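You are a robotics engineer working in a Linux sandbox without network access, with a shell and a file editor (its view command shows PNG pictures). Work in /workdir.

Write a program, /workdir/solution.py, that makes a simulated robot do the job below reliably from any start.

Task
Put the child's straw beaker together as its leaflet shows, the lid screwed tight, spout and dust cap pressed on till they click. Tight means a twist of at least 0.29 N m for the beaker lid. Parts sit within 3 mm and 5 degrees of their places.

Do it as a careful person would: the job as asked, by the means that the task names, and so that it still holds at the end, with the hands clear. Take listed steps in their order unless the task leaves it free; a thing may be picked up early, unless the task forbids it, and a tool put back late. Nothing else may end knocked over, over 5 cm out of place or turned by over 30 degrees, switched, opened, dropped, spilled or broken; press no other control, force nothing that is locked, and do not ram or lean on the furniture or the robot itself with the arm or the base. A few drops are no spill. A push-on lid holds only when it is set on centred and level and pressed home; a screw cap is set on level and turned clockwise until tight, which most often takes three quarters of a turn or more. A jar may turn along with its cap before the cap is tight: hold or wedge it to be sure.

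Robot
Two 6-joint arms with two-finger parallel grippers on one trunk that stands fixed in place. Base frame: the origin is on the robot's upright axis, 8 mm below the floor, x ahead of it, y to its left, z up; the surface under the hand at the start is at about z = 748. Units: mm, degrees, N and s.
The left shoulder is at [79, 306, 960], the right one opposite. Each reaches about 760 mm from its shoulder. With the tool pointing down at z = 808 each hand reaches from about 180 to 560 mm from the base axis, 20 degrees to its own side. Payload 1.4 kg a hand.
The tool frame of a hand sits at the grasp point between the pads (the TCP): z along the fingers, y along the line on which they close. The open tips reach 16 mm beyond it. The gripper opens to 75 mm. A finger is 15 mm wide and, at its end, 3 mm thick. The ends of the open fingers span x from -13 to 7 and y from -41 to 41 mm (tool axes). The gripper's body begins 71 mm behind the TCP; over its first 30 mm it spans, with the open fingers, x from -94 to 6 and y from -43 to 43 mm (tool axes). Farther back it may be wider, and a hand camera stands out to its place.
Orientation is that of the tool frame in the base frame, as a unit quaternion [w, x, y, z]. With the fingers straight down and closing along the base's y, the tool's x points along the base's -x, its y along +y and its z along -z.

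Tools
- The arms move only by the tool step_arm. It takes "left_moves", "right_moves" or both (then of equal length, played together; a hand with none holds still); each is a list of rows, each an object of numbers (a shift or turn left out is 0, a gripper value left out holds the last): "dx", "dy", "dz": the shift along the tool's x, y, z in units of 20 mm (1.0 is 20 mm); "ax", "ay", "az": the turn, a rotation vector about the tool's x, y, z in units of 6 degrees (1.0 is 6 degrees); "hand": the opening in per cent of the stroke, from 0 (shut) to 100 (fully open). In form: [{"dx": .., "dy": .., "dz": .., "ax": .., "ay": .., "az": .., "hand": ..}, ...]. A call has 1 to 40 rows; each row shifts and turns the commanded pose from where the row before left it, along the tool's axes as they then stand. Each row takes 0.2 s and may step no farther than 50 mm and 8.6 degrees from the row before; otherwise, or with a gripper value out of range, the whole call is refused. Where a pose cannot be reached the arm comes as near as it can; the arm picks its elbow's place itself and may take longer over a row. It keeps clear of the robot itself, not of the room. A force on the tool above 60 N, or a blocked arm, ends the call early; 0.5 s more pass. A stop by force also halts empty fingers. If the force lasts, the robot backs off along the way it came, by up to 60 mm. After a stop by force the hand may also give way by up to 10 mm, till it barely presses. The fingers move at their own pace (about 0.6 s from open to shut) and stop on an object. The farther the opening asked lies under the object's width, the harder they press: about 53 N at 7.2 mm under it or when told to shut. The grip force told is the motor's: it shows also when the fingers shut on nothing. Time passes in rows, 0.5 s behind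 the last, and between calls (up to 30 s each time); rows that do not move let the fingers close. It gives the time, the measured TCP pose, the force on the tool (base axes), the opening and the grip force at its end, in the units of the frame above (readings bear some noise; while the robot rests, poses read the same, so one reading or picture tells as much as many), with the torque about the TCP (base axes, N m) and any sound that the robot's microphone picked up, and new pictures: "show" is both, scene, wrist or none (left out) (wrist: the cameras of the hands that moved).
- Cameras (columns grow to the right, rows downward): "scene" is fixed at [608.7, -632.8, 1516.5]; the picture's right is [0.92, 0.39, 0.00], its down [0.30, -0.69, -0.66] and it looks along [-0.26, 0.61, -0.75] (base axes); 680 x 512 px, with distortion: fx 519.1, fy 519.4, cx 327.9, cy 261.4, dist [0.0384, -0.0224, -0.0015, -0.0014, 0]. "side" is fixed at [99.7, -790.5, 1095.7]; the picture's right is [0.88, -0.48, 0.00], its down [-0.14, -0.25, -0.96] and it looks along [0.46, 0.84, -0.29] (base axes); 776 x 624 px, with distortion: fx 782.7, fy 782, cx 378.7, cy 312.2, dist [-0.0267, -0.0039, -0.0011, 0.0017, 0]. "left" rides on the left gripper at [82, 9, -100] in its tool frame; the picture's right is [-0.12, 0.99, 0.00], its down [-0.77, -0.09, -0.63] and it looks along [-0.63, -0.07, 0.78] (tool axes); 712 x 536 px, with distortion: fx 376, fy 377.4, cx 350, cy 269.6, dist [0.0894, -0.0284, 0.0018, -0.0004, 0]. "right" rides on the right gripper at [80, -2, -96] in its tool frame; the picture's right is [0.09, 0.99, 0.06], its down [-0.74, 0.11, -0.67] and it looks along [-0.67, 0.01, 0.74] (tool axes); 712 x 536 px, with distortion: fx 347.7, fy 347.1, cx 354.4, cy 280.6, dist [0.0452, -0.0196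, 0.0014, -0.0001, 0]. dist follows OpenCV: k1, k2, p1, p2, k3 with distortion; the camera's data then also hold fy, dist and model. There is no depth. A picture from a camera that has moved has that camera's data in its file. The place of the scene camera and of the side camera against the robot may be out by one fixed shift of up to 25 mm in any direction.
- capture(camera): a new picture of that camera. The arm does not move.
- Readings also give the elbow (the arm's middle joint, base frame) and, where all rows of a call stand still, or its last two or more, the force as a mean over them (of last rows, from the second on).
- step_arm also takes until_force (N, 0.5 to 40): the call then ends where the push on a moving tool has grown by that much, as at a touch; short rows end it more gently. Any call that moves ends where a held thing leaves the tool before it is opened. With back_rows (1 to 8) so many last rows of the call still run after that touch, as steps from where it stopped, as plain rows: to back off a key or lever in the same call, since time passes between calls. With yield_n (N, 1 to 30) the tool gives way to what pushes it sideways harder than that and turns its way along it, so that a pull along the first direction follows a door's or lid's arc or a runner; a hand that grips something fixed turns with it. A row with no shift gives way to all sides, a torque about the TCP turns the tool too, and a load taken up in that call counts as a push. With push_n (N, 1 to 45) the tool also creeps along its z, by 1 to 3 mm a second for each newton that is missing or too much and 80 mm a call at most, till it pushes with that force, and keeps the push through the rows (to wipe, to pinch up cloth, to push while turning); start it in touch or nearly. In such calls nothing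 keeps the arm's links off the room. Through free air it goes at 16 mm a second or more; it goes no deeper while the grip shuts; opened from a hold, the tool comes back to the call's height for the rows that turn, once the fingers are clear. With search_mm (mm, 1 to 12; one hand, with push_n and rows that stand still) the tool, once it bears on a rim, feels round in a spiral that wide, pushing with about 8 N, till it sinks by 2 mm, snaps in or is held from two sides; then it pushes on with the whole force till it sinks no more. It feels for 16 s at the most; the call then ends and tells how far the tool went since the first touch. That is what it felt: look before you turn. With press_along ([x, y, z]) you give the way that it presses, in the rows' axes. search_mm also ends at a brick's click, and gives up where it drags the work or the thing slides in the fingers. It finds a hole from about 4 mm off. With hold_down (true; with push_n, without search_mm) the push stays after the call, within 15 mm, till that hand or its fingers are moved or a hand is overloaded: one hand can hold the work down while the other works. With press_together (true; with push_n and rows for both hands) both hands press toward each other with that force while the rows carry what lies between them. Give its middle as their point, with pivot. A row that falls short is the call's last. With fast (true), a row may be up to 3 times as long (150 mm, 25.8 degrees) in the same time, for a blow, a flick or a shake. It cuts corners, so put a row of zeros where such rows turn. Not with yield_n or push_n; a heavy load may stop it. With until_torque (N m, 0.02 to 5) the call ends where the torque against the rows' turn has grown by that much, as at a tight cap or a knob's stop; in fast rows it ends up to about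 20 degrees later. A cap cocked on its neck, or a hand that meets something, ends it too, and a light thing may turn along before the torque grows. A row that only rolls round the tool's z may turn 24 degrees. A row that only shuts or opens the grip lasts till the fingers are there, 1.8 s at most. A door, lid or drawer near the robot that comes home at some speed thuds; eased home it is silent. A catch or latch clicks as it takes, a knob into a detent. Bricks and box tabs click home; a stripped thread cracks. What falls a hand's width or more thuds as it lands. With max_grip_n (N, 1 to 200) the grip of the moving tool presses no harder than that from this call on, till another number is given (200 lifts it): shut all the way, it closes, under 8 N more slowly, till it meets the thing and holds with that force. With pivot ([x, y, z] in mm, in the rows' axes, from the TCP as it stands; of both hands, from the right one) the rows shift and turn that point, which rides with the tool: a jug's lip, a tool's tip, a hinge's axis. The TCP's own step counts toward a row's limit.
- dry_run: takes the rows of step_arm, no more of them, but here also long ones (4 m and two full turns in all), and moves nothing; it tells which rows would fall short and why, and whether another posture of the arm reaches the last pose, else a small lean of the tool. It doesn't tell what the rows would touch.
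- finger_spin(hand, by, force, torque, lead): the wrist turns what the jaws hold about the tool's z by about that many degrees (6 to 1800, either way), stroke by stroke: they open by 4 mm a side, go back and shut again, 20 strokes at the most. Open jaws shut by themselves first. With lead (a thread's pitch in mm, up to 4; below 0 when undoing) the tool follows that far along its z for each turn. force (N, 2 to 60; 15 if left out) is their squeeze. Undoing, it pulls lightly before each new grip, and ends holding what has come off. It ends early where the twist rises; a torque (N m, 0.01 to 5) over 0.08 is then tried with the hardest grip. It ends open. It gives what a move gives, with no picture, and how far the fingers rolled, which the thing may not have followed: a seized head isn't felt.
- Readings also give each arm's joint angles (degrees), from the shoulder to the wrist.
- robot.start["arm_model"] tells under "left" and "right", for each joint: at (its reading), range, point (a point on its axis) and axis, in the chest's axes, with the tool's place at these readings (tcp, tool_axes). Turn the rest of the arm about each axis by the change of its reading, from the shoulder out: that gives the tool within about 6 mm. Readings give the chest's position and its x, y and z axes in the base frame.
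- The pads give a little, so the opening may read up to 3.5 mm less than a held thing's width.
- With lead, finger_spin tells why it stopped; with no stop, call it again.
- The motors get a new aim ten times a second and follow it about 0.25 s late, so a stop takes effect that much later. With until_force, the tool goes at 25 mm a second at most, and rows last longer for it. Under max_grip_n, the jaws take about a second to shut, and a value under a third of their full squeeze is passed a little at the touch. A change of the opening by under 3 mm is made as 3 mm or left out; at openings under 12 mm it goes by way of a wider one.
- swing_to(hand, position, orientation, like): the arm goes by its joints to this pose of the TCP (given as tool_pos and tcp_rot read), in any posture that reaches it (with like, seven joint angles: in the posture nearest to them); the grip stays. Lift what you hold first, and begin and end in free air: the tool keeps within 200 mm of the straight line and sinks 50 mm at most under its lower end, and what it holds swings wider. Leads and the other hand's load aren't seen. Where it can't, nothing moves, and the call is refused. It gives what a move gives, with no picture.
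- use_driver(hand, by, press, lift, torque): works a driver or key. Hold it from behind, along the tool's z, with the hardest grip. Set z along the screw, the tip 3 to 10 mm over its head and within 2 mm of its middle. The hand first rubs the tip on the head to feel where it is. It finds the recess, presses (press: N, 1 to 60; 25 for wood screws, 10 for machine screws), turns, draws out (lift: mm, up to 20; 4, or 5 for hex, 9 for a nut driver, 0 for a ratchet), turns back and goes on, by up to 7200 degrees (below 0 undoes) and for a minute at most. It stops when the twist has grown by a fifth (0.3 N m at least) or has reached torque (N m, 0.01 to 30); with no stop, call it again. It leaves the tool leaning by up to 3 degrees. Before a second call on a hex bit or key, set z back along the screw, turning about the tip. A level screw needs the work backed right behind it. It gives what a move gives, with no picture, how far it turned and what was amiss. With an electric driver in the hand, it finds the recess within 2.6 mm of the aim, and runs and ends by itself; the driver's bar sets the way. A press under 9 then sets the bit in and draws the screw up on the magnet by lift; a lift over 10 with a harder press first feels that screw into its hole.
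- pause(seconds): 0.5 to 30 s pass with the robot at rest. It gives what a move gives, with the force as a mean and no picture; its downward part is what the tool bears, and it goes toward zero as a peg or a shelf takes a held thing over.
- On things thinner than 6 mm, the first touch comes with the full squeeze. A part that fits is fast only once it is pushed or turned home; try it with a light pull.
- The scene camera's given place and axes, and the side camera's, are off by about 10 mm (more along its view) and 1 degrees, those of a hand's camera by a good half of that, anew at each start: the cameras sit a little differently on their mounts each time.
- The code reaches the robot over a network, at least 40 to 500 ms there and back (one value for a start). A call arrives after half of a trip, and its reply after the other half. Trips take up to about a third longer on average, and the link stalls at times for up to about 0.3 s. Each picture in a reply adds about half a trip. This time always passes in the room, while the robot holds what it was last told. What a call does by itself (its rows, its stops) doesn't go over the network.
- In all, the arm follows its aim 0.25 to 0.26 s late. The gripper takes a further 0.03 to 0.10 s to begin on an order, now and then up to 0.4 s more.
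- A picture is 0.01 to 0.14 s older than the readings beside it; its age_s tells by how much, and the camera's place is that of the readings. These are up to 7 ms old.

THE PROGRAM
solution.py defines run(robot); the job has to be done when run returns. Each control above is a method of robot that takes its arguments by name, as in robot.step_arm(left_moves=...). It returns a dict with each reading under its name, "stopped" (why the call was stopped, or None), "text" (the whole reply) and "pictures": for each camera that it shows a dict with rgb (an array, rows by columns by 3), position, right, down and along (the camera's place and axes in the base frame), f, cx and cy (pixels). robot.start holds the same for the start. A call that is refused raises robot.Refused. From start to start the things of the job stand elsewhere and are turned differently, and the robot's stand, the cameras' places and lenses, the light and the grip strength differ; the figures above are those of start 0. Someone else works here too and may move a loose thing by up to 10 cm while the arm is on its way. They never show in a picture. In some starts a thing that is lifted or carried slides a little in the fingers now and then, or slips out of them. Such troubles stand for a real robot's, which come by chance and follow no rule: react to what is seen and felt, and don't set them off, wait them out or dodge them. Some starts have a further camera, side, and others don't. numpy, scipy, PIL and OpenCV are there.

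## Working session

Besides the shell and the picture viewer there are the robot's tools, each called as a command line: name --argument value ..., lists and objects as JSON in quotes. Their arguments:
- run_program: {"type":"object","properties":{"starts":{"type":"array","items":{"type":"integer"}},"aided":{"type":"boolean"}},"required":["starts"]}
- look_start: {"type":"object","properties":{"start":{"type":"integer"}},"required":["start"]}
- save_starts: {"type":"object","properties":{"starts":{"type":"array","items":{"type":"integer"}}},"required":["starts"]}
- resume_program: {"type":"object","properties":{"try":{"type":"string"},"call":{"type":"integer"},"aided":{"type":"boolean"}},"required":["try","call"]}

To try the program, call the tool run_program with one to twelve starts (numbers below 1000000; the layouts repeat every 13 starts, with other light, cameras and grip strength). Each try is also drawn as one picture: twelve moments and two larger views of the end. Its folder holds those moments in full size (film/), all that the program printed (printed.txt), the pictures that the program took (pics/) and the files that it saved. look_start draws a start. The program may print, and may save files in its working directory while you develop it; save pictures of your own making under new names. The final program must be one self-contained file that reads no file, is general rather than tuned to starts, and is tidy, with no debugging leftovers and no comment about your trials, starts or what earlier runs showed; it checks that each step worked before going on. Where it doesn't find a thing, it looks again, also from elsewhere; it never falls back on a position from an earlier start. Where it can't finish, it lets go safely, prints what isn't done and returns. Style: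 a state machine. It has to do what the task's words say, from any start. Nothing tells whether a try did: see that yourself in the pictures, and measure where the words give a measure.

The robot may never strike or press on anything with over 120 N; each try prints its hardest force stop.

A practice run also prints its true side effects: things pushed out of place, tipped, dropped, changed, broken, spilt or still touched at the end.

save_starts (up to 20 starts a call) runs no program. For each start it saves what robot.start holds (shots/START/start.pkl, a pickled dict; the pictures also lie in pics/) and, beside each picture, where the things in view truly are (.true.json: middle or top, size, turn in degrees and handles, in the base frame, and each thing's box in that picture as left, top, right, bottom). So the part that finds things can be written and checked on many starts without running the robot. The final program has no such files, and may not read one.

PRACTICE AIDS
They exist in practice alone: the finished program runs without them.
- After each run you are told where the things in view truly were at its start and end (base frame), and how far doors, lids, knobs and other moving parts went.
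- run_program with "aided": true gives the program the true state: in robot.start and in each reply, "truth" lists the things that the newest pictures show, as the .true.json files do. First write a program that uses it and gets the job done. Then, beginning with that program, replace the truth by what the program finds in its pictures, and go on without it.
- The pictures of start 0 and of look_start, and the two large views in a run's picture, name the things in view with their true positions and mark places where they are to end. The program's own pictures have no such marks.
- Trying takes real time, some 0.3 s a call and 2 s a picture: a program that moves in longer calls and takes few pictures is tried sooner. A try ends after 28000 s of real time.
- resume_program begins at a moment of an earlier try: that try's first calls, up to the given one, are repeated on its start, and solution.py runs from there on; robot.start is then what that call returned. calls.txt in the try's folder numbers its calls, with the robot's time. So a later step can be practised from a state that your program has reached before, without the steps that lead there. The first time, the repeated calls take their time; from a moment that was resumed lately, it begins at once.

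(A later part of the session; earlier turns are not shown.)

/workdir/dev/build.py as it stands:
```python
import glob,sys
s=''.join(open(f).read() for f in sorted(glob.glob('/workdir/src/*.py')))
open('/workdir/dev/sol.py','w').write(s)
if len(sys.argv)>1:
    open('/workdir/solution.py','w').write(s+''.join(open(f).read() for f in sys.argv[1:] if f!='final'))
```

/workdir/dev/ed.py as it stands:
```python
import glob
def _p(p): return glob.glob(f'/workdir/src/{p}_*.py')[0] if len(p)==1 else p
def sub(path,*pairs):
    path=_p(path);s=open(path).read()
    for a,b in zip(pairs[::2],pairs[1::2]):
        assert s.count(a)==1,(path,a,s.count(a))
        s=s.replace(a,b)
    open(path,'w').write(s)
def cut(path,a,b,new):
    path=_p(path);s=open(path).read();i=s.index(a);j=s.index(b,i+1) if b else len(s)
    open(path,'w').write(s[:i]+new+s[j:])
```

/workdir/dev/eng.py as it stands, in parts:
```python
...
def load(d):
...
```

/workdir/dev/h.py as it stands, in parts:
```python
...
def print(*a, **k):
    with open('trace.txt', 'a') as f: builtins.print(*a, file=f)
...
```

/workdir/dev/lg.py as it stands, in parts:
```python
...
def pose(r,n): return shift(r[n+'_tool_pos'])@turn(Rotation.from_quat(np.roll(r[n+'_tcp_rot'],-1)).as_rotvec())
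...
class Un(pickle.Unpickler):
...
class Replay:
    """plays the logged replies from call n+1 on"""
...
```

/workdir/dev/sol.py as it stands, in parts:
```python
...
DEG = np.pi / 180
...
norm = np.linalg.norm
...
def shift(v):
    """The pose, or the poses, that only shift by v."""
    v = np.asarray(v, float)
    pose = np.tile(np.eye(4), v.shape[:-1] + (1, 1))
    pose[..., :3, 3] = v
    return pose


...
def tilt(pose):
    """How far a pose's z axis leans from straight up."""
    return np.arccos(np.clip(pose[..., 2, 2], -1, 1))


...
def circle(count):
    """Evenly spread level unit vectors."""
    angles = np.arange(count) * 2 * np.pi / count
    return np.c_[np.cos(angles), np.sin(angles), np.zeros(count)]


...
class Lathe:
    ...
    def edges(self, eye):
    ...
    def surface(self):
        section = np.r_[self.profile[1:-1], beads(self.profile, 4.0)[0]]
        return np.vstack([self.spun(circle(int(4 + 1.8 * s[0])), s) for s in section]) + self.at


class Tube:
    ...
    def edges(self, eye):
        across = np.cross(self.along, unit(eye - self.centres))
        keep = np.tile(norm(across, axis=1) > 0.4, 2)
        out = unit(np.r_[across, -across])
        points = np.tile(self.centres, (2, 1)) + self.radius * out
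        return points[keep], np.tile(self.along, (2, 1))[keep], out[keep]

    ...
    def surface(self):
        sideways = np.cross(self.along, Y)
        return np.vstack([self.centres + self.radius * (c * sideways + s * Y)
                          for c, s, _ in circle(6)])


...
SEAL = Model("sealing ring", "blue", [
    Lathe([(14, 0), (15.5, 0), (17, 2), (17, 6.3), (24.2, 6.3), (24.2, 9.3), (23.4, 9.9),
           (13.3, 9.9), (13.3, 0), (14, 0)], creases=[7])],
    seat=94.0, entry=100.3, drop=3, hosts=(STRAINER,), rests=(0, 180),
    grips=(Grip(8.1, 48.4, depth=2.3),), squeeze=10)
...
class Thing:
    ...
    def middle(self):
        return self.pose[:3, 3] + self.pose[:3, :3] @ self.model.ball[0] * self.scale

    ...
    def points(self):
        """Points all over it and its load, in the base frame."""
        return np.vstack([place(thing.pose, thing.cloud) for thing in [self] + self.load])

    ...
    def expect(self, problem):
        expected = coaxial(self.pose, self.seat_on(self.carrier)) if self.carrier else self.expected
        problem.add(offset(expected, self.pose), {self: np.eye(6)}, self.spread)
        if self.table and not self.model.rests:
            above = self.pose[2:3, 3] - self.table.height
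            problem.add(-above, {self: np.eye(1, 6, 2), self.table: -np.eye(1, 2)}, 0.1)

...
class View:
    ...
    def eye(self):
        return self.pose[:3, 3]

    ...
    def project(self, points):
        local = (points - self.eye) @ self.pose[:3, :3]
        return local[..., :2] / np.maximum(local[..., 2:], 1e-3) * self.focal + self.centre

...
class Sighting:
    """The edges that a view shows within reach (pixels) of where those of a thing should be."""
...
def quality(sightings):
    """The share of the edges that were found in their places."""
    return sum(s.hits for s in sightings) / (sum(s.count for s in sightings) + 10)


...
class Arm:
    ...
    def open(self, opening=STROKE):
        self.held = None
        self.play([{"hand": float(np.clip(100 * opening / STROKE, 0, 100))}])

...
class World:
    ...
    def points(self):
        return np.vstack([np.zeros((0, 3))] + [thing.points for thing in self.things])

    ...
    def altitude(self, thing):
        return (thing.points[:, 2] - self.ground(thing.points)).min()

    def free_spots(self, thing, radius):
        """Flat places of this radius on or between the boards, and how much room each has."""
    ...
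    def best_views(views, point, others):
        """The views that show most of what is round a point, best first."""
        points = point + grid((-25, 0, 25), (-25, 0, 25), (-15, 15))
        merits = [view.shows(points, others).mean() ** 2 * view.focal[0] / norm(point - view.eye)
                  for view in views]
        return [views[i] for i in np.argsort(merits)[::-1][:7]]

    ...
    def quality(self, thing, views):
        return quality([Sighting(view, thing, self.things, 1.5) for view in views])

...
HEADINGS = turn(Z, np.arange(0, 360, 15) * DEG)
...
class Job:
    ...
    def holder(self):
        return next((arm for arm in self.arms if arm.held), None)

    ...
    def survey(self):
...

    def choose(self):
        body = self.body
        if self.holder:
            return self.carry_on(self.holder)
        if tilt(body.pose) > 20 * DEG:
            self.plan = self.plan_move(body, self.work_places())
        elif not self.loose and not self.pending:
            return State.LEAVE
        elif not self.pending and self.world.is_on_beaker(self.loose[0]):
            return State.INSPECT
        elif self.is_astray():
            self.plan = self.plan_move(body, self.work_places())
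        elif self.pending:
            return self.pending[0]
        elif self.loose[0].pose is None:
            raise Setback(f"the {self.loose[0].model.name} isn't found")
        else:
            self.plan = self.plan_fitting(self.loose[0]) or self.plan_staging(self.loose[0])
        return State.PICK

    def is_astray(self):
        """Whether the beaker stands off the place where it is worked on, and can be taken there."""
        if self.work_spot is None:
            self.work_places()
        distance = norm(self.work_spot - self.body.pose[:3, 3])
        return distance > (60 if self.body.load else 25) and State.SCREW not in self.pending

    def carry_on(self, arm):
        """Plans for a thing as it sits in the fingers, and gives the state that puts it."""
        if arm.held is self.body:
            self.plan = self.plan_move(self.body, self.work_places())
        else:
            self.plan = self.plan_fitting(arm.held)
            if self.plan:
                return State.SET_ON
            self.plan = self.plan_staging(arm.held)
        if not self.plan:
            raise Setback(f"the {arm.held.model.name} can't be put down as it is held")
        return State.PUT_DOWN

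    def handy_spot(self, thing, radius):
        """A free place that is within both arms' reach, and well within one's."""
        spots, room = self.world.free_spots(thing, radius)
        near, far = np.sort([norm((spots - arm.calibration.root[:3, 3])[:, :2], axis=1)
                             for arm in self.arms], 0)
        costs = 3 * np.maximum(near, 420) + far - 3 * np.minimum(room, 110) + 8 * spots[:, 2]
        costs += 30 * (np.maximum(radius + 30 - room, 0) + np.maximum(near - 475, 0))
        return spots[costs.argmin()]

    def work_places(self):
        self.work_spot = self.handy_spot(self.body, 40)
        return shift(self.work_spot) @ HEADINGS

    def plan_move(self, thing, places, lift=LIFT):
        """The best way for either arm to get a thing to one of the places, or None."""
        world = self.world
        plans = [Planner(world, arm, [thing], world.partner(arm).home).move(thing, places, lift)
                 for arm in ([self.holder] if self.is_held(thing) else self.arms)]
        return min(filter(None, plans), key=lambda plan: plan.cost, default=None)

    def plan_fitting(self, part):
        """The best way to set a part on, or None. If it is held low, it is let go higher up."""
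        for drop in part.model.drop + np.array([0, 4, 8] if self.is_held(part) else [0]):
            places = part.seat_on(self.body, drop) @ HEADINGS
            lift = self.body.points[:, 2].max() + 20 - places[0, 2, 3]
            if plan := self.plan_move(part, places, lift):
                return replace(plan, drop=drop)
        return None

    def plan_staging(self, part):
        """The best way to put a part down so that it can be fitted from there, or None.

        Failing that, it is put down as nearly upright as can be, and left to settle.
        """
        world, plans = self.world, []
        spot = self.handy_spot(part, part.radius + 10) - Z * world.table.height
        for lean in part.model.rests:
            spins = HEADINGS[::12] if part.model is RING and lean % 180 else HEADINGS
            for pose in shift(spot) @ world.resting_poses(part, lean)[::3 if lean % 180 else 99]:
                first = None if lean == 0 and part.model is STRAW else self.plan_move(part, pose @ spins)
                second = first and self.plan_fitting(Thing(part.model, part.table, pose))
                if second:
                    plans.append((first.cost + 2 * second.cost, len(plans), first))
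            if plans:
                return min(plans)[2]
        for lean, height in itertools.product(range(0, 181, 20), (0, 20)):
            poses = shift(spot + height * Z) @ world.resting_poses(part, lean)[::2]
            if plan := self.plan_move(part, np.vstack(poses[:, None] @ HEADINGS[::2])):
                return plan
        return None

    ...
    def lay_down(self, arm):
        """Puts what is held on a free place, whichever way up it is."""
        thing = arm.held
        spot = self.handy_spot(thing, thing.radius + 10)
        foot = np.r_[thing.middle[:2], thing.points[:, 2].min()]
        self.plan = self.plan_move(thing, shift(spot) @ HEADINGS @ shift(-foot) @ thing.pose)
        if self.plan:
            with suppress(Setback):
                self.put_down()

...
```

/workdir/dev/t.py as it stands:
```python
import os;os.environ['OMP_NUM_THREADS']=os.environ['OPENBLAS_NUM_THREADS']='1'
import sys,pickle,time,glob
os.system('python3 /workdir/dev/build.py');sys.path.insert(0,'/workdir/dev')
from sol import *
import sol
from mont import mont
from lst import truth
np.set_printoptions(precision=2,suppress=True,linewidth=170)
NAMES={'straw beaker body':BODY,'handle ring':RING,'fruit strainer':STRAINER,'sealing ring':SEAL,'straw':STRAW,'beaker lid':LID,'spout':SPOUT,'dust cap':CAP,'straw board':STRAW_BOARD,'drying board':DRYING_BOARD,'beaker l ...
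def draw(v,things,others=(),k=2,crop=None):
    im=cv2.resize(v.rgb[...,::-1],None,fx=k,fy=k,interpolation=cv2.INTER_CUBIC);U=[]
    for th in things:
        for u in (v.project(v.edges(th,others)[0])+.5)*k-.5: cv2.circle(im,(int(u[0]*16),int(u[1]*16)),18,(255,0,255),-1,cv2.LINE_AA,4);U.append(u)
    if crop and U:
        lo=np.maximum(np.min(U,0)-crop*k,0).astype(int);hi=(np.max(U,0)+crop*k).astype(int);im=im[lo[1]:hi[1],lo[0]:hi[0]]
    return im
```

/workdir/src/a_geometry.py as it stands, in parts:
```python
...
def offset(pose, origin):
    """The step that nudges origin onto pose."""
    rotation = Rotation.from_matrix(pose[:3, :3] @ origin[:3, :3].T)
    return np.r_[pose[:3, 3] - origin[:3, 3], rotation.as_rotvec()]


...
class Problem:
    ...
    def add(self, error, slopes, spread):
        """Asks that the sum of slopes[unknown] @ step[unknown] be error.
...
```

View /tmp/m.jpg

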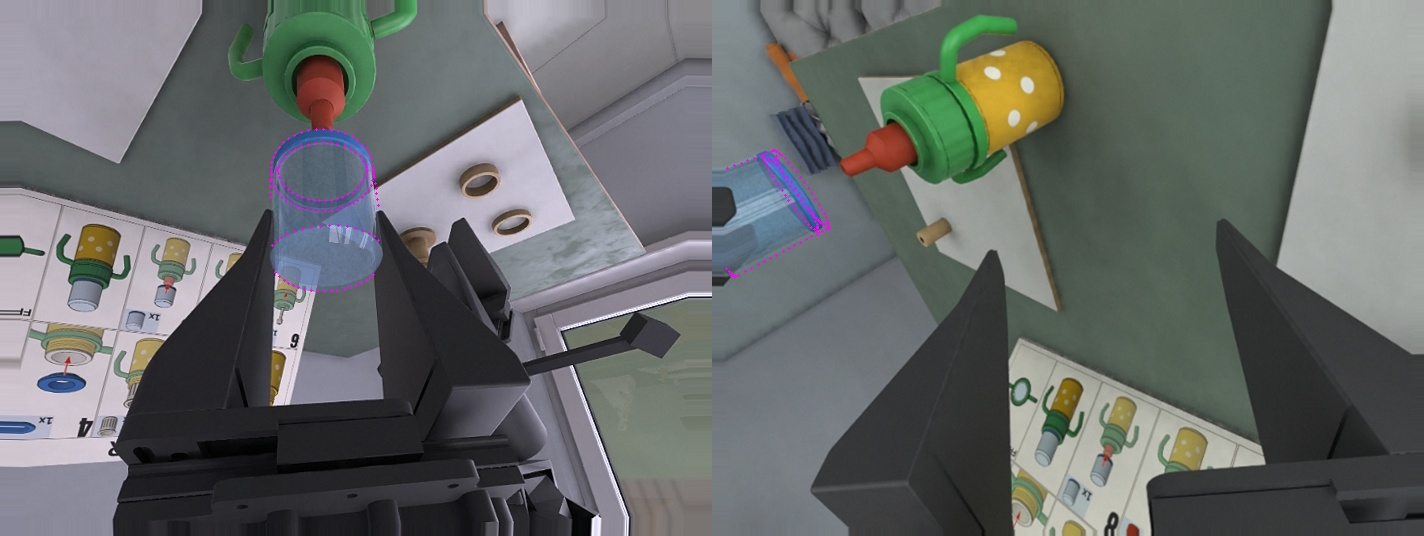

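```bash
cd /workdir && cat src/c_vision.py
```

```text
# ------------------------------------------------------------------------------------------------
# Vision
# ------------------------------------------------------------------------------------------------

OPPONENT = np.array([[.33, .34, .33], [.8, -.8, 0], [-.4, -.4, .8]], np.float32).T
# Hue and its tolerance in degrees, then least and most chroma, in the plane of log R/G, log B/G.
HUES = {"yellow": (279, 22, .45, 9), "green": (218, 30, .3, 9), "blue": (142, 35, .32, 9),
        "pale blue": (136, 50, .07, .42), "red": (353, 32, .45, 9)}


def ramp(values, middle, width):
    return np.clip((values - middle) / width + 0.5, 0, 1)


def sample(image, pixels, cell=1):
    """An image's values at rows of pixels; the image is cell times coarser than they are."""
    spots = ((pixels + 0.5) / cell - 0.5).clip(-9, 9999).astype(np.float32)
    return cv2.remap(image, spots, None, cv2.INTER_LINEAR)


class View:
    """A picture, freed of lens distortion, and the pose of its camera.

    white is the colour that the camera gives to white things. A hand's camera comes with the
    arm's calibration and posture; hands are the hands as they stood.
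    """

    def __init__(self, picture, white, hands=(), calibration=None, posture=None):
        self.focal = np.array([picture["f"], picture.get("fy", picture["f"])])
        self.centre = np.array([picture["cx"], picture["cy"]])
        self.size = np.array(picture["rgb"].shape[1::-1])
        lens = np.r_[np.c_[np.diag(self.focal), self.centre], [Z]]
        source, _ = cv2.initUndistortRectifyMap(lens, np.array(picture.get("dist", [0.0] * 5)),
                                                None, lens, self.size, cv2.CV_32FC2)
        self.rgb = cv2.remap(picture["rgb"], source, None, cv2.INTER_CUBIC,
                             borderMode=cv2.BORDER_REPLICATE)
        self.valid = ((source > 3) & (source < self.size - 4)).all(2).astype(np.uint8)
        self.white, self.hands = white, list(hands)
        self.calibration, self.posture = calibration, posture
        self.pose = self.told = camera_pose(picture)
        self.maps = {}
        self.reset()

    @property
    def eye(self):
        return self.pose[:3, 3]

    def reset(self):
        self.pose = self.calibration.camera(*self.posture)[0] if self.calibration else self.told

    def expect(self, problem):
        if self.calibration:
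            pose, slopes, scatter = self.calibration.camera(*self.posture)
            problem.add(offset(pose, self.pose), {self: np.eye(6), self.calibration: -slopes},
                        scatter if self.calibration in problem.unknowns else leeway(2, 0.3))
        else:
            problem.add(offset(self.told, self.pose), {self: np.eye(6)}, leeway(16, 0.9))

    def nudge(self, step):
        self.pose = nudged(self.pose, step)

    @property
    def tool(self):
        """The pose of the tool that carries the camera."""
        return self.pose @ inv(self.calibration.mount)

    def project(self, points):
        local = (points - self.eye) @ self.pose[:3, :3]
        return local[..., :2] / np.maximum(local[..., 2:], 1e-3) * self.focal + self.centre

    def across(self, normals):
        """The directions that the normals of edges have in the picture."""
        return unit(normals @ self.pose[:3, :2])

    def shows(self, points, others=()):
        """Which points lie in the picture, with neither a hand nor one of the others in front."""
        pixels = self.project(points)
        shown = ((pixels > 3) & (pixels < self.size - 4)).all(1)
        shown[shown] = self.valid[tuple(pixels[shown, ::-1].astype(int).T)]
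        if self.calibration and self.hands:
            self.hands[0].pose = self.tool
        for thing in self.hands + list(others):
            shown[shown] = ~thing.hides(self.eye, points[shown])
        return shown

    def edges(self, thing, others):
        points, normals, outline = thing.edges(self.eye)
        shown = self.shows(points, [other for other in others if other is not thing])
        return points[shown], normals[shown], outline[shown]

    def coarse(self, cell):
        small = cv2.resize(self.rgb, None, fx=1 / cell, fy=1 / cell, interpolation=cv2.INTER_AREA)
        return cv2.GaussianBlur(small.astype(np.float32), (0, 0), 0.7)

    def tint(self, colour):
        """How well each cell of two pixels has this colour."""
        if colour not in self.maps:
            rgb = self.coarse(2) / self.white
            rgb = rgb / np.percentile(rgb, 92) + 0.04
            hue = np.log(rgb[..., 0] / rgb[..., 1]) + 1j * np.log(rgb[..., 2] / rgb[..., 1])
            if colour in HUES:
                angle, tolerance, least, most = HUES[colour]
                away = np.abs(np.angle(hue * np.exp(-1j * angle * DEG))) / DEG
                tint = (ramp(away, tolerance, -12) * ramp(np.abs(hue), least, least / 2)
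                        * ramp(np.abs(hue), most, -0.2) * ramp(rgb.max(2), 0.22, 0.1))
            elif colour == "white":
                tint = ramp(np.abs(hue), 0.1, -0.08) * ramp(rgb.mean(2), 0.5, 0.2)
            elif colour == "dark":
                tint = ramp(rgb.mean(2), 0.4, -0.3)
            else:
                tint = ramp(rgb[..., 0], 0.75, 0.7)
            self.maps[colour] = tint.astype(np.float32)
        return self.maps[colour]

    def grain(self, cell):
        """The direction of the edge in each cell, as harmonics of its angle."""
        if cell not in self.maps:
            image = self.coarse(cell) @ OPPONENT
            slope = (cv2.Sobel(image, -1, 1, 0) + 1j * cv2.Sobel(image, -1, 0, 1)) / 8
            power = (np.abs(slope) ** 2).sum(2)
            double = (slope ** 2).sum(2) / (power + 1e-6)
            around = cv2.dilate(power, np.ones((5, 5)))
            strength = power / (0.7 * power + 0.3 * around + (0.015 * (image[..., 0] + 30)) ** 2)
            grain = (harmonics(double) * strength[..., None]).astype(np.float32)
            self.maps[cell] = 1.3 * cv2.GaussianBlur(grain, (0, 0), 0.9)
        return self.maps[cell]

    def match(self, thing, shifts, step, others):
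        """The summed evidence for the thing at each shift, and the number of points asked."""
        points, normals, outline = self.edges(thing, others)
        count = len(points)
        if count < 12:
            return np.zeros(len(shifts)), 0
        few = np.linspace(0, count - 1, min(count, 70)).astype(int)
        pixels = self.project(points[few] + shifts[:, None])
        across, outline = self.across(normals[few]), outline[few]
        blur = step * self.focal[0] / norm(thing.middle - self.eye)
        cell = 2 ** int(np.clip(np.round(np.log2(blur / 2)), 1, 3))
        wanted = harmonics((across @ [1, 1j]) ** 2) / 2
        score = dot(sample(self.grain(cell), pixels, cell), wanted).mean(1)
        if thing.model.colour != "any" and outline.any():
            inside, outside = (sample(self.tint(thing.model.colour),
                                      pixels[:, outline] + way * cell * across[outline], 2).mean(1)
                               for way in (-1.2, 1.5))
            score += 0.5 * inside - 0.3 * outside - 0.3
        return score * count, count

    def contrast(self, pixels, across, ticks):
        """How fast the colour changes at each tick of a line across each pixel."""
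        lines = pixels[:, None] + ticks[:, None] * across[:, None]
        along = across[:, None, ::-1] * [1.2, -1.2]
        strips = np.mean([sample(self.rgb, (lines + k * along).clip(0, self.size - 1))
                          for k in (-1, 0, 1)], 0, np.float32)
        strips = cv2.GaussianBlur(strips, (7, 1), 1.2) @ OPPONENT
        return norm(np.gradient(strips, 0.5, axis=1), axis=2) / (strips[..., 0] + 30)

    @cached_property
    def noise(self):
        pixels = grid(span(0.4, 0.05), span(0.4, 0.05)) * self.size + self.centre
        return 2.5 * np.median(self.contrast(pixels, circle(len(pixels))[:, :2], span(5, 0.5)))

    def probe(self, pixels, across, reach, colour, outline):
        """How far across each pixel the likeliest edge lies, and how clear it is.

        On a thing's outline, an edge is the likelier the more surely its colour ends there.
        """
        ticks = span(np.ceil(2.5 * reach) + 2, 0.5)
        contrast = self.contrast(pixels, across, ticks)
        before, here, after, ticks = (contrast[:, 1:-3], contrast[:, 2:-2], contrast[:, 3:-1],
                                      ticks[2:-2])
        peaks = np.maximum(here - self.noise, 0) * ((here >= before) & (here > after))
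        merit = peaks / (peaks + 0.05) * np.exp(-0.3 * (ticks / reach) ** 2)
        if colour != "any":
            inside, outside = (sample(self.tint(colour), pixels[:, None] + (ticks[:, None] + way)
                                      * across[:, None], 2) for way in (-2.5, 2.5))
            merit[outline] *= ((0.15 + inside) * (1 - 0.7 * outside))[outline]
        best = np.arange(len(pixels)), merit.argmax(1)
        refined = ticks + 0.25 * ((before - after) / (before - 2 * here + after - 1e-9)).clip(-1, 1)
        return refined[best], peaks[best] / (peaks[best] + 0.012)


def harmonics(double):
    return np.stack([double.real, double.imag, (double ** 2).real, (double ** 2).imag], -1)


class Sighting:
    """The edges that a view shows within reach (pixels) of where those of a thing should be."""

    def __init__(self, view, thing, others, reach):
        self.view, self.thing = view, thing
        points, normals, outline = view.edges(thing, others)
        self.points, self.count = thing.local(points), len(points)
        self.planes, self.clarity, self.coloured = normals, np.zeros(0), 1.0
        if self.count == 0:
            return
        pixels, across = view.project(points), view.across(normals)
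        found, self.clarity = view.probe(pixels, across, reach, thing.model.colour, outline)
        depth = (points - view.eye) @ view.pose[:3, 2:3]
        self.planes = np.c_[across * view.focal, dot(across, view.centre - pixels) - found] / depth
        if thing.model.rests and outline.any():
            inside = (pixels - 3 * across)[None, outline]
            self.coloured = sample(view.tint(thing.model.colour), inside, 2).mean()

    def misses(self):
        """The edge points, by how many pixels each misses its edge, and the slopes of that."""
        points = place(self.thing.pose, self.points * self.thing.scale)
        slopes = self.planes @ self.view.pose[:3, :3].T
        return points, dot(slopes, self.view.eye - points), slopes

    @property
    def hits(self):
        near = np.exp(-0.5 * (self.misses()[1] / 0.9) ** 2)
        return self.clarity @ near * min(1.0, 0.4 + self.coloured)

    def add_to(self, problem, reach):
        points, miss, slopes = self.misses()

        def moving(pose):
            return np.c_[slopes, np.cross(points - pose[:3, 3], slopes)]

        thing = self.thing
        blocks = {self.view: -moving(self.view.pose), thing: moving(thing.pose),
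                  thing.table: np.c_[0 * miss, dot(slopes, points - thing.pose[:3, 3])]}
        if thing.carrier:
            blocks[thing.carrier] = moving(thing.carrier.pose)
        doubt = (1 + (miss / (0.6 * reach)) ** 2) / np.sqrt(self.clarity + 1e-9)
        problem.add(miss, blocks, max(1.0, 0.5 * reach) * doubt)


def quality(sightings):
    """The share of the edges that were found in their places."""
    return sum(s.hits for s in sightings) / (sum(s.count for s in sightings) + 10)


def adjust(sightings, unknowns, reach):
    """Moves the unknowns by one step toward agreement with the sightings."""
    problem = Problem(unknowns)
    for unknown in unknowns:
        unknown.expect(problem)
    for sighting in sightings:
        sighting.add_to(problem, reach)
    for unknown, step in problem.solve().items():
        unknown.nudge(step)
    return problem


def fit(views, things, unknowns, others, reaches=(4, 3, 2, 1.5, 1, 1)):
    """Fits the unknowns to the edges of the things, taking ever nearer ones."""
    for reach in reaches:
        sightings = [Sighting(view, thing, others, reach) for view in views for thing in things]
        adjust(sightings, unknowns, 2 * reach)
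        adjust(sightings, unknowns, reach)
    return sightings


def scan(views, thing, poses, shifts, step, others):
    """Tries a thing at each pose with each shift; gives (score, pose) for each, best first."""
    results, parts = [], [thing] + [part for part in thing.load if part.model is not RING]
    for pose in poses:
        thing.move(pose)
        sums, counts = zip(*[view.match(part, shifts, step, others + parts)
                             for view in views for part in parts])
        scores = sum(sums) / (sum(counts) + 20)
        results.append((scores.max(), shift(shifts[scores.argmax()]) @ pose))
    return sorted(results, key=lambda result: -result[0])


def best_fit(views, thing, poses, spread, others):
    """Fits a thing from each pose, leaves it where it fits best and gives the quality."""
    results = []
    for pose in poses:
        thing.assume(pose, spread)
        sightings = fit(views, [thing] + thing.load, [thing], others)
        results.append((quality(sightings), thing.pose))
    merit, pose = max(results, key=lambda result: result[0])
    thing.assume(pose, spread)
    return merit
```

```bash
cd /workdir && for p in "beaker body" "handle ring" "fruit strainer" "sealing ring" lid straw spout "dust cap"; do for k in track compare found; do echo -n "$p $k: "; cat runs/0{29,30}_*/trace.txt | grep -E " $k $p " | sed -E "s/.* $k $p ([0-9.]+).*/\1/" | sort -n | awk '{a[NR]=$1} END{print NR, a[1],a[2],a[3],a[int(NR*.1)+1],a[int(NR/2)+1]}'; done; done
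```

```text
beaker body track: 1180 0.03 0.30 0.43 0.63 0.71
beaker body compare: 0     
beaker body found: 22 0.7 0.7 0.76 0.76 0.79
handle ring track: 76 0.34 0.37 0.39 0.49 0.62
handle ring compare: 59 0.46 0.50 0.50 0.56 0.64
handle ring found: 14 0.63 0.69 0.69 0.69 0.73
fruit strainer track: 116 0.54 0.55 0.55 0.59 0.64
fruit strainer compare: 103 0.58 0.59 0.59 0.62 0.70
fruit strainer found: 14 0.6 0.64 0.66 0.64 0.71
sealing ring track: 120 0.56 0.59 0.60 0.64 0.72
sealing ring compare: 106 0.56 0.64 0.64 0.66 0.74
sealing ring found: 15 0.48 0.49 0.59 0.49 0.78
lid track: 77 0.57 0.59 0.60 0.61 0.70
lid compare: 101 0.62 0.63 0.63 0.67 0.71
lid found: 16 0.55 0.62 0.73 0.62 0.8
straw track: 60 0.41 0.47 0.48 0.60 0.74
straw compare: 44 0.49 0.58 0.60 0.61 0.76
straw found: 22 0.7 0.7 0.71 0.71 0.73
spout track: 59 0.49 0.53 0.57 0.58 0.69
spout compare: 45 0.52 0.58 0.61 0.62 0.69
spout found: 24 0.7 0.74 0.74 0.74 0.82
dust cap track: 86 0.32 0.32 0.40 0.45 0.57
dust cap compare: 64 0.44 0.46 0.54 0.56 0.62
dust cap found: 24 0.56 0.56 0.56 0.56 0.63
```

```bash
cd /workdir && grep -E "found sealing ring 0\.[45]|track handle ring 0\.[34]|track straw 0\.4|track beaker body 0\.[0-4]" runs/0{29,30}_*/trace.txt | sed -E 's/ +/ /g; s/runs.//; s/.trace.txt//' | cut -c1-130
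```

```text
029_start14: 326 track straw 0.48 [-0.9 -1.8 -0.3 -0.3 0.6 0. ]
029_start15: 431 track beaker body 0.43 [ 0.3 -3.1 -0. -1.8 0.3 -1.7]
030_start17: found sealing ring 0.59 (array([534.4, 87.1, 758.1]), 2)
030_start17: 91 track handle ring 0.34 [0. 0. 0. 0. 0. 0.]
030_start17: 91 track handle ring 0.37 [-6.5 -2. -1.7 -7.1 -5.5 -5.5]
030_start17: 96 track handle ring 0.45 [ 0.5 -1.9 0.8 -2.4 -4. 0.8]
030_start17: 96 track handle ring 0.44 [ 0.1 0. -0. -0. -0.1 0.2]
030_start17: 102 track handle ring 0.39 [-0.7 -1.1 0.5 -0.8 0.5 -0.4]
030_start17: 102 track handle ring 0.40 [-0.2 -0. 0.1 -0. 0.1 0.7]
030_start17: 105 track handle ring 0.45 [-0.1 -0.9 -0.2 -0.8 0.1 -2.6]
030_start17: 105 track handle ring 0.49 [-0.1 0. 0. 0. 0.1 -2.3]
030_start18: 88 track handle ring 0.49 [0.3 1.3 0.4 0.8 0.7 1.1]
030_start21: 341 track straw 0.41 [-0.1 1.5 -1.5 0.9 0.4 -0. ]
030_start21: 352 track straw 0.47 [-0.8 -0.3 -1.4 0. 0.8 0. ]
030_start22: 61 track beaker body 0.03 [0. 0. 0. 0. 0. 0.]
030_start23: found sealing ring 0.48 None
030_start23: found sealing ring 0.49 (array([401. , 256.5, 749.5]), 1)
030_start23: 282 track beaker body 0.30 [0. 0. 0. 0. 0. 0.]
```

```bash
cd /workdir/dev && grep -E "SURVEY|SETBACK" ../runs/030_start23/trace.txt; cat > x.py <<'E'
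from lg import *
np.set_printoptions(precision=2,suppress=True,linewidth=170)
d='030_start23'
f=sorted(glob.glob(f'/workdir/runs/{d}/ck*_SURVEY*'))[1];n=int(f.split('/ck')[1][:3])
j=Un(open(f,'rb')).load()[0];R=Replay(j,d,n);W=j.world
V=[]
old=W.find_all
def fa(things,views): V.extend(views);return old(things,views)
W.find_all=fa
j.survey();del W.find_all
s=W.parts[3];vs=W.best_views(V,s.middle,[t for t in W.things if t is not s]);o=[];o2=[]
for v in vs:
    S=Sighting(v,s,W.things,1.0);print(S.count,round(S.hits/(S.count+1e-9),2),round(S.coloured,2),S.clarity.mean().round(2))
    u=v.project(s.middle[None])[0].astype(int);k=2
    def crop(a): return cv2.resize(cv2.getRectSubPix(a,(90,90),(float(u[0]),float(u[1]))),None,fx=k,fy=k,interpolation=cv2.INTER_CUBIC)
    im=crop(v.rgb[...,::-1].copy());o2.append(im.copy())
    for p in (v.project(v.edges(s,W.things)[0])-u+45)*k: cv2.circle(im,(int(p[0]),int(p[1])),0,(255,0,255),-1)
    o.append(im)
cv2.imwrite('/tmp/m.jpg',np.vstack([np.hstack(o),np.hstack(o2)]))
E
python3 x.py
```

```text
== 0 t=0 cpu=0 SURVEY
SETBACK 178 CHOOSE (2): the sealing ring isn't found
== 183 t=382 cpu=97 SURVEY
103 0.81 1.0 0.94
101 0.79 1.0 0.94
102 0.85 1.0 0.94
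101 0.86 1.0 0.93
98 0.82 1.0 0.93
66 0.83 1.0 0.93
97 0.77 0.93 0.95
```

View /tmp/m.jpg

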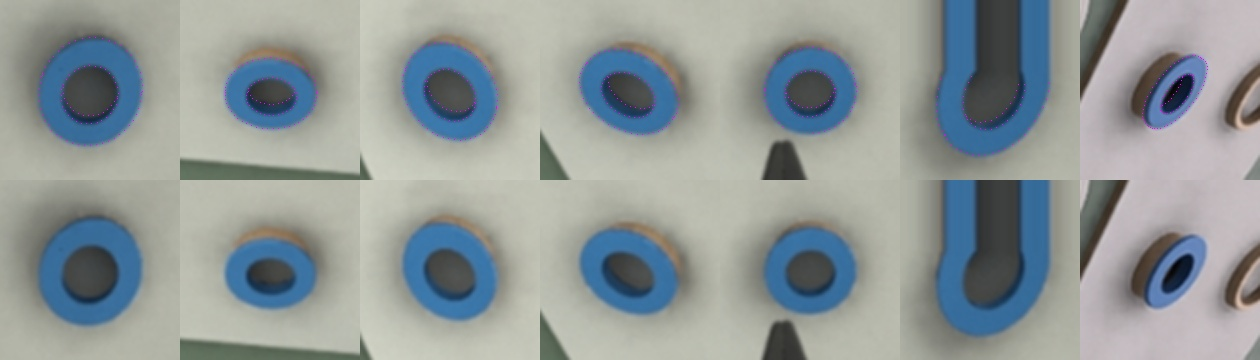

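```bash
cd /workdir/dev && cat > x.py <<'E'
from lg import *
np.set_printoptions(precision=2,suppress=True,linewidth=170)
d='030_start23'
for f in sorted(glob.glob(f'/workdir/runs/{d}/ck*_SURVEY*')):
    n=int(f.split('/ck')[1][:3])
    j=Un(open(f,'rb')).load()[0];R=Replay(j,d,n);W=j.world
    old=W.refit
    def rf(thing,views,starts,spread):
        m=old(thing,views,starts,spread)
        if thing.model is SEAL: print(round(m,2),thing.pose[:3,3],round(tilt(thing.pose)/DEG),round(W.altitude(thing),1),[s[:3,3] for s in starts],np.array([W.quality(thing,[v]) for v in views]))
        return m
    W.refit=rf
    j.survey();print(W.parts[3].pose[:3,3],W.table.height,W.table.scale,[(b.model.name,b.pose[:3,3]) for b in W.boards])
E
python3 x.py
```

```text
0.38 [400.84 257.01 749.57] 3 7.9 [array([399.97, 256.  , 749.44])] [0.73 0.75 0.7  0.76 0.49 0.73 0.74]
0.45 [401.04 257.24 763.59] 180 13.2 [array([399.97, 256.  , 758.76])] [0.48 0.48 0.47 0.48 0.33 0.46 0.51]Traceback (most recent call last):
  File "/workdir/dev/x.py", line 13, in <module>
    j.survey();print(W.parts[3].pose[:3,3],W.table.height,W.table.scale,[(b.model.name,b.pose[:3,3]) for b in W.boards])
                     ~~~~~~~~~~~~~~~^^^^^^
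TypeError: 'NoneType' object is not subscriptable
```

```bash
cd /workdir/dev && sed -n '/^def offset/,/^def coaxial/p;/^class Problem/,/^[A-Z#]/p' ../src/a_geometry.py | head -70; cat > y.py <<'E'
from ed import *
sub('b','''        problem.add(offset(expected, self.pose), {self: np.eye(6)}, self.spread)
''','''        problem.add(offset(expected, self.pose), {self: np.eye(6)}, self.spread)
        if all(thing.model.is_round for thing in [self] + self.load):
            problem.add(np.zeros(1), {self: np.r_[0 * Z, self.pose[:3, 2]][None]}, 0.1 * DEG)
''','''    @cached_property
    def cloud(self):
        """Points all over its surface."""
''','''    @property
    def is_round(self):
        return all(isinstance(shape, Lathe) for shape in self.shapes)

    @cached_property
    def cloud(self):
        """Points all over its surface."""
''')
E
python3 y.py; python3 build.py; python3 x.py
```

```text
def offset(pose, origin):
    """The step that nudges origin onto pose."""
    rotation = Rotation.from_matrix(pose[:3, :3] @ origin[:3, :3].T)
    return np.r_[pose[:3, 3] - origin[:3, 3], rotation.as_rotvec()]


def tilt(pose):
    """How far a pose's z axis leans from straight up."""
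    return np.arccos(np.clip(pose[..., 2, 2], -1, 1))


def swing(source, target):
    """The least rotation that takes one direction onto another."""
    axis = np.cross(source, target)
    angle = np.arctan2(norm(axis), source @ target)
    return turn(unit(axis if norm(axis) > 1e-9 else np.cross(source, X + Y)), angle)


def coaxial(pose, target):
class Problem:
    """A linear least-squares problem over some unknowns, each of which has several values."""

    def __init__(self, unknowns):
        self.unknowns = unknowns
        self.columns = {}
        self.terms = []
        self.size = 0
        self.inverse = None

    def add(self, error, slopes, spread):
        """Asks that the sum of slopes[unknown] @ step[unknown] be error.

        spread is the rows' covariance matrix, or their standard deviations.
        """
        slopes = {key: slope for key, slope in slopes.items() if key in self.unknowns}
        if not slopes:
            return
        for key, slope in slopes.items():
            if key not in self.columns:
                self.columns[key] = self.size + np.arange(slope.shape[1])
                self.size += slope.shape[1]
        rows = np.hstack(list(slopes.values()))
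        weighted = rows.T @ inv(spread) if np.ndim(spread) == 2 else rows.T / np.square(spread)
        columns = np.concatenate([self.columns[key] for key in slopes])
        self.terms.append((columns, weighted @ rows, weighted @ error))

    def solve(self):
        matrix, vector = 1e-6 * np.eye(self.size), np.zeros(self.size)
        for columns, block, part in self.terms:
            matrix[np.ix_(columns, columns)] += block
            vector[columns] += part
        self.inverse = inv(matrix)
        step = self.inverse @ vector
        return {key: step[columns] for key, columns in self.columns.items()}

    def covariance(self, key):
        block = self.inverse[np.ix_(self.columns[key], self.columns[key])]
        return (block + block.T) / 2


# ------------------------------------------------------------------------------------------------
0.76 [400.75 257.1  749.51] 3 7.7 [array([399.97, 256.  , 749.44])] [0.73 0.75 0.72 0.76 0.47 0.75 0.7 ]
0.5 [400.97 257.32 763.31] 180 12.9 [array([399.97, 256.  , 758.76])] [0.48 0.48 0.46 0.48 0.35 0.46 0.48]
[400.79 256.69 749.6 ] 733.8410841843918 0.9378065163425232 [('straw board', array([ 487.41, -166.93,  733.82])), ('drying board', array([454.85, 315.32, 733.86]))]
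0.79 [401.03 256.56 749.16] 2 7.2 [array([399.97, 256.  , 749.86])] [0.73 0.78 0.72 0.78 0.74 0.68 0.66]
0.53 [401.42 256.34 763.74] 178 12.4 [array([399.97, 256.  , 759.15])] [0.53 0.47 0.47 0.5  0.5  0.48 0.47]
[401.11 256.7  749.14] 733.8590763620407 0.9380351488610357 [('straw board', array([ 487.57, -167.06,  733.84])), ('drying board', array([454.98, 315.16, 733.88]))]
```

```bash
cd /workdir/dev && cat > y.py <<'E'
from ed import *
sub('g','''        if tilt(body.pose) > 20 * DEG:
            self.plan = self.plan_move(body, self.work_places())
''','''        if tilt(self.body.pose) > 20 * DEG:
            self.plan = self.plan_siting()
''','''    def choose(self):
        body = self.body
''','''    def choose(self):
''','''        elif self.is_astray():
            self.plan = self.plan_move(body, self.work_places())
''','''        elif self.is_astray():
            self.plan = self.plan_siting()
''','''            self.work_places()
        distance''','''            self.work_spot = next(self.handy_spots(self.body, 40))
        distance''','''            self.plan = self.plan_move(self.body, self.work_places())
''','''            self.plan = self.plan_siting()
''','''    def handy_spot(self, thing, radius):
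        """A free place that is within both arms' reach, and well within one's."""
''','''    def handy_spots(self, thing, radius):
        """Free places, the best first: within both arms' reach, and well within one's."""
''','''        return spots[costs.argmin()]

    def work_places(self):
        self.work_spot = self.handy_spot(self.body, 40)
        return shift(self.work_spot) @ HEADINGS
''','''        for choice in range(5):
            best = spots[costs.argmin()]
            costs[norm(spots - best, axis=1) < 50] = np.inf
            yield best
''','''    def plan_fitting(self, part):
''','''    def plan_siting(self):
        """The best way to stand the beaker where it can be worked on, or None."""
        for spot in self.handy_spots(self.body, 40):
            if plan := self.plan_move(self.body, shift(spot) @ HEADINGS):
                self.work_spot = spot
                return plan
        return None

    def plan_fitting(self, part):
''','spot = self.handy_spot(part, part.radius + 10) - Z','spot = next(self.handy_spots(part, part.radius + 10)) - Z',
'''        spot = self.handy_spot(thing, thing.radius + 10)
        foot = np.r_[thing.middle[:2], thing.points[:, 2].min()]
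        self.plan = self.plan_move(thing, shift(spot) @ HEADINGS @ shift(-foot) @ thing.pose)
''','''        spots = np.array(list(self.handy_spots(thing, thing.radius + 10)))
        foot = np.r_[thing.middle[:2], thing.points[:, 2].min()]
        places = np.vstack(shift(spots)[:, None] @ HEADINGS) @ shift(-foot) @ thing.pose
        self.plan = self.plan_move(thing, places)
''')
E
python3 y.py; python3 build.py; grep -E "^==|SETB" ../runs/030_start18/trace.txt | awk '{printf "%s %s; ", $2, $5}'; cat > x.py <<'E'
from lg import *
np.set_printoptions(precision=0,suppress=True,linewidth=170)
d='030_start18'
f=sorted(glob.glob(f'/workdir/runs/{d}/ck*_RECOVER*'))[0];n=int(f.split('/ck')[1][:3])
j=Un(open(f,'rb')).load()[0];W=j.world
print(n,j.holder.name,j.work_spot)
for s in j.handy_spots(j.body,40): print(s,[norm((s-a.calibration.root[:3,3])[:2]).round() for a in j.arms])
p=j.plan_siting();print(j.work_spot,p and p.cost)
im=np.full((700,1100,3),255,np.uint8)
def uv(p): return int(550-p[1]),int(850-p[0])
for t in W.things:
    for p in t.points[::2]: cv2.circle(im,uv(p),0,(200,200,200) if t in W.boards and p[2]<W.table.height+12 else (0,0,0),-1)
sp,room=W.free_spots(j.body,40)
for p,r in zip(sp,room): cv2.circle(im,uv(p),2,(0,160,0) if r>70 else (0,0,255),-1)
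for i,s in enumerate(j.handy_spots(j.body,40)): cv2.putText(im,str(i),uv(s),0,.8,(255,0,0),2)
for a in j.arms: cv2.circle(im,uv(a.calibration.root[:3,3]),475,(255,0,255),1)
cv2.imwrite('/tmp/m.jpg',cv2.resize(im,None,fx=.7,fy=.7,interpolation=cv2.INTER_AREA))
E
python3 x.py
```

```text
0 SURVEY; 58 CHOOSE; 58 PICK; 69 PUT_DOWN; 77 CHOOSE; 77 PICK; 88 SET_ON; 106 CHECK; 108 CHOOSE; 108 PICK; 120 SET_ON; 168 CHECK; 170 CHOOSE; 170 PICK; 183 SET_ON; 201 CHECK; 203 CHOOSE; 203 PICK; 215 SET_ON; 249 CHECK; 251 CHOOSE; 251 SCREW; 304 CHOOSE; 304 TIGHTEN; 335 CHOOSE; 335 the; 335 RECOVER; 339 SURVEY; 368 CHOOSE; 368 the; 368 RECOVER; 371 SURVEY; 400 CHOOSE; 400 the; 400 RECOVER; 403 SURVEY; 432 CHOOSE; 432 the; 335 left [ 444. -104.  744.]
[ 444. -104.  744.] [np.float64(557.0), np.float64(431.0)]
[436. -40. 744.] [np.float64(507.0), np.float64(457.0)]
[436.  24. 744.] [np.float64(466.0), np.float64(496.0)]
[484. -72. 744.] [np.float64(564.0), np.float64(481.0)]
[ 524. -288.  752.] [np.float64(749.0), np.float64(464.0)]
[436. -40. 744.] 13.11568732088683
```

View /tmp/m.jpg

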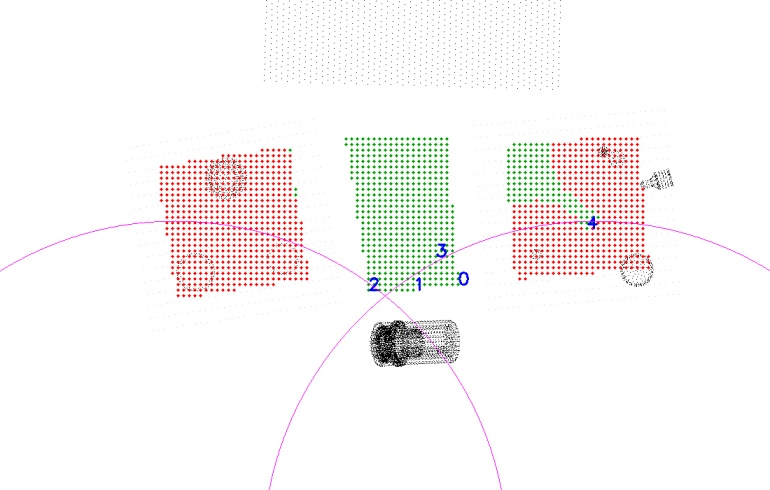

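```bash
cd /workdir && echo '{"setbacks":3}' > dev/cfg.json; python3 dev/build.py; python3 dev/build.py dev/h.py
```

```text
(no output)
```

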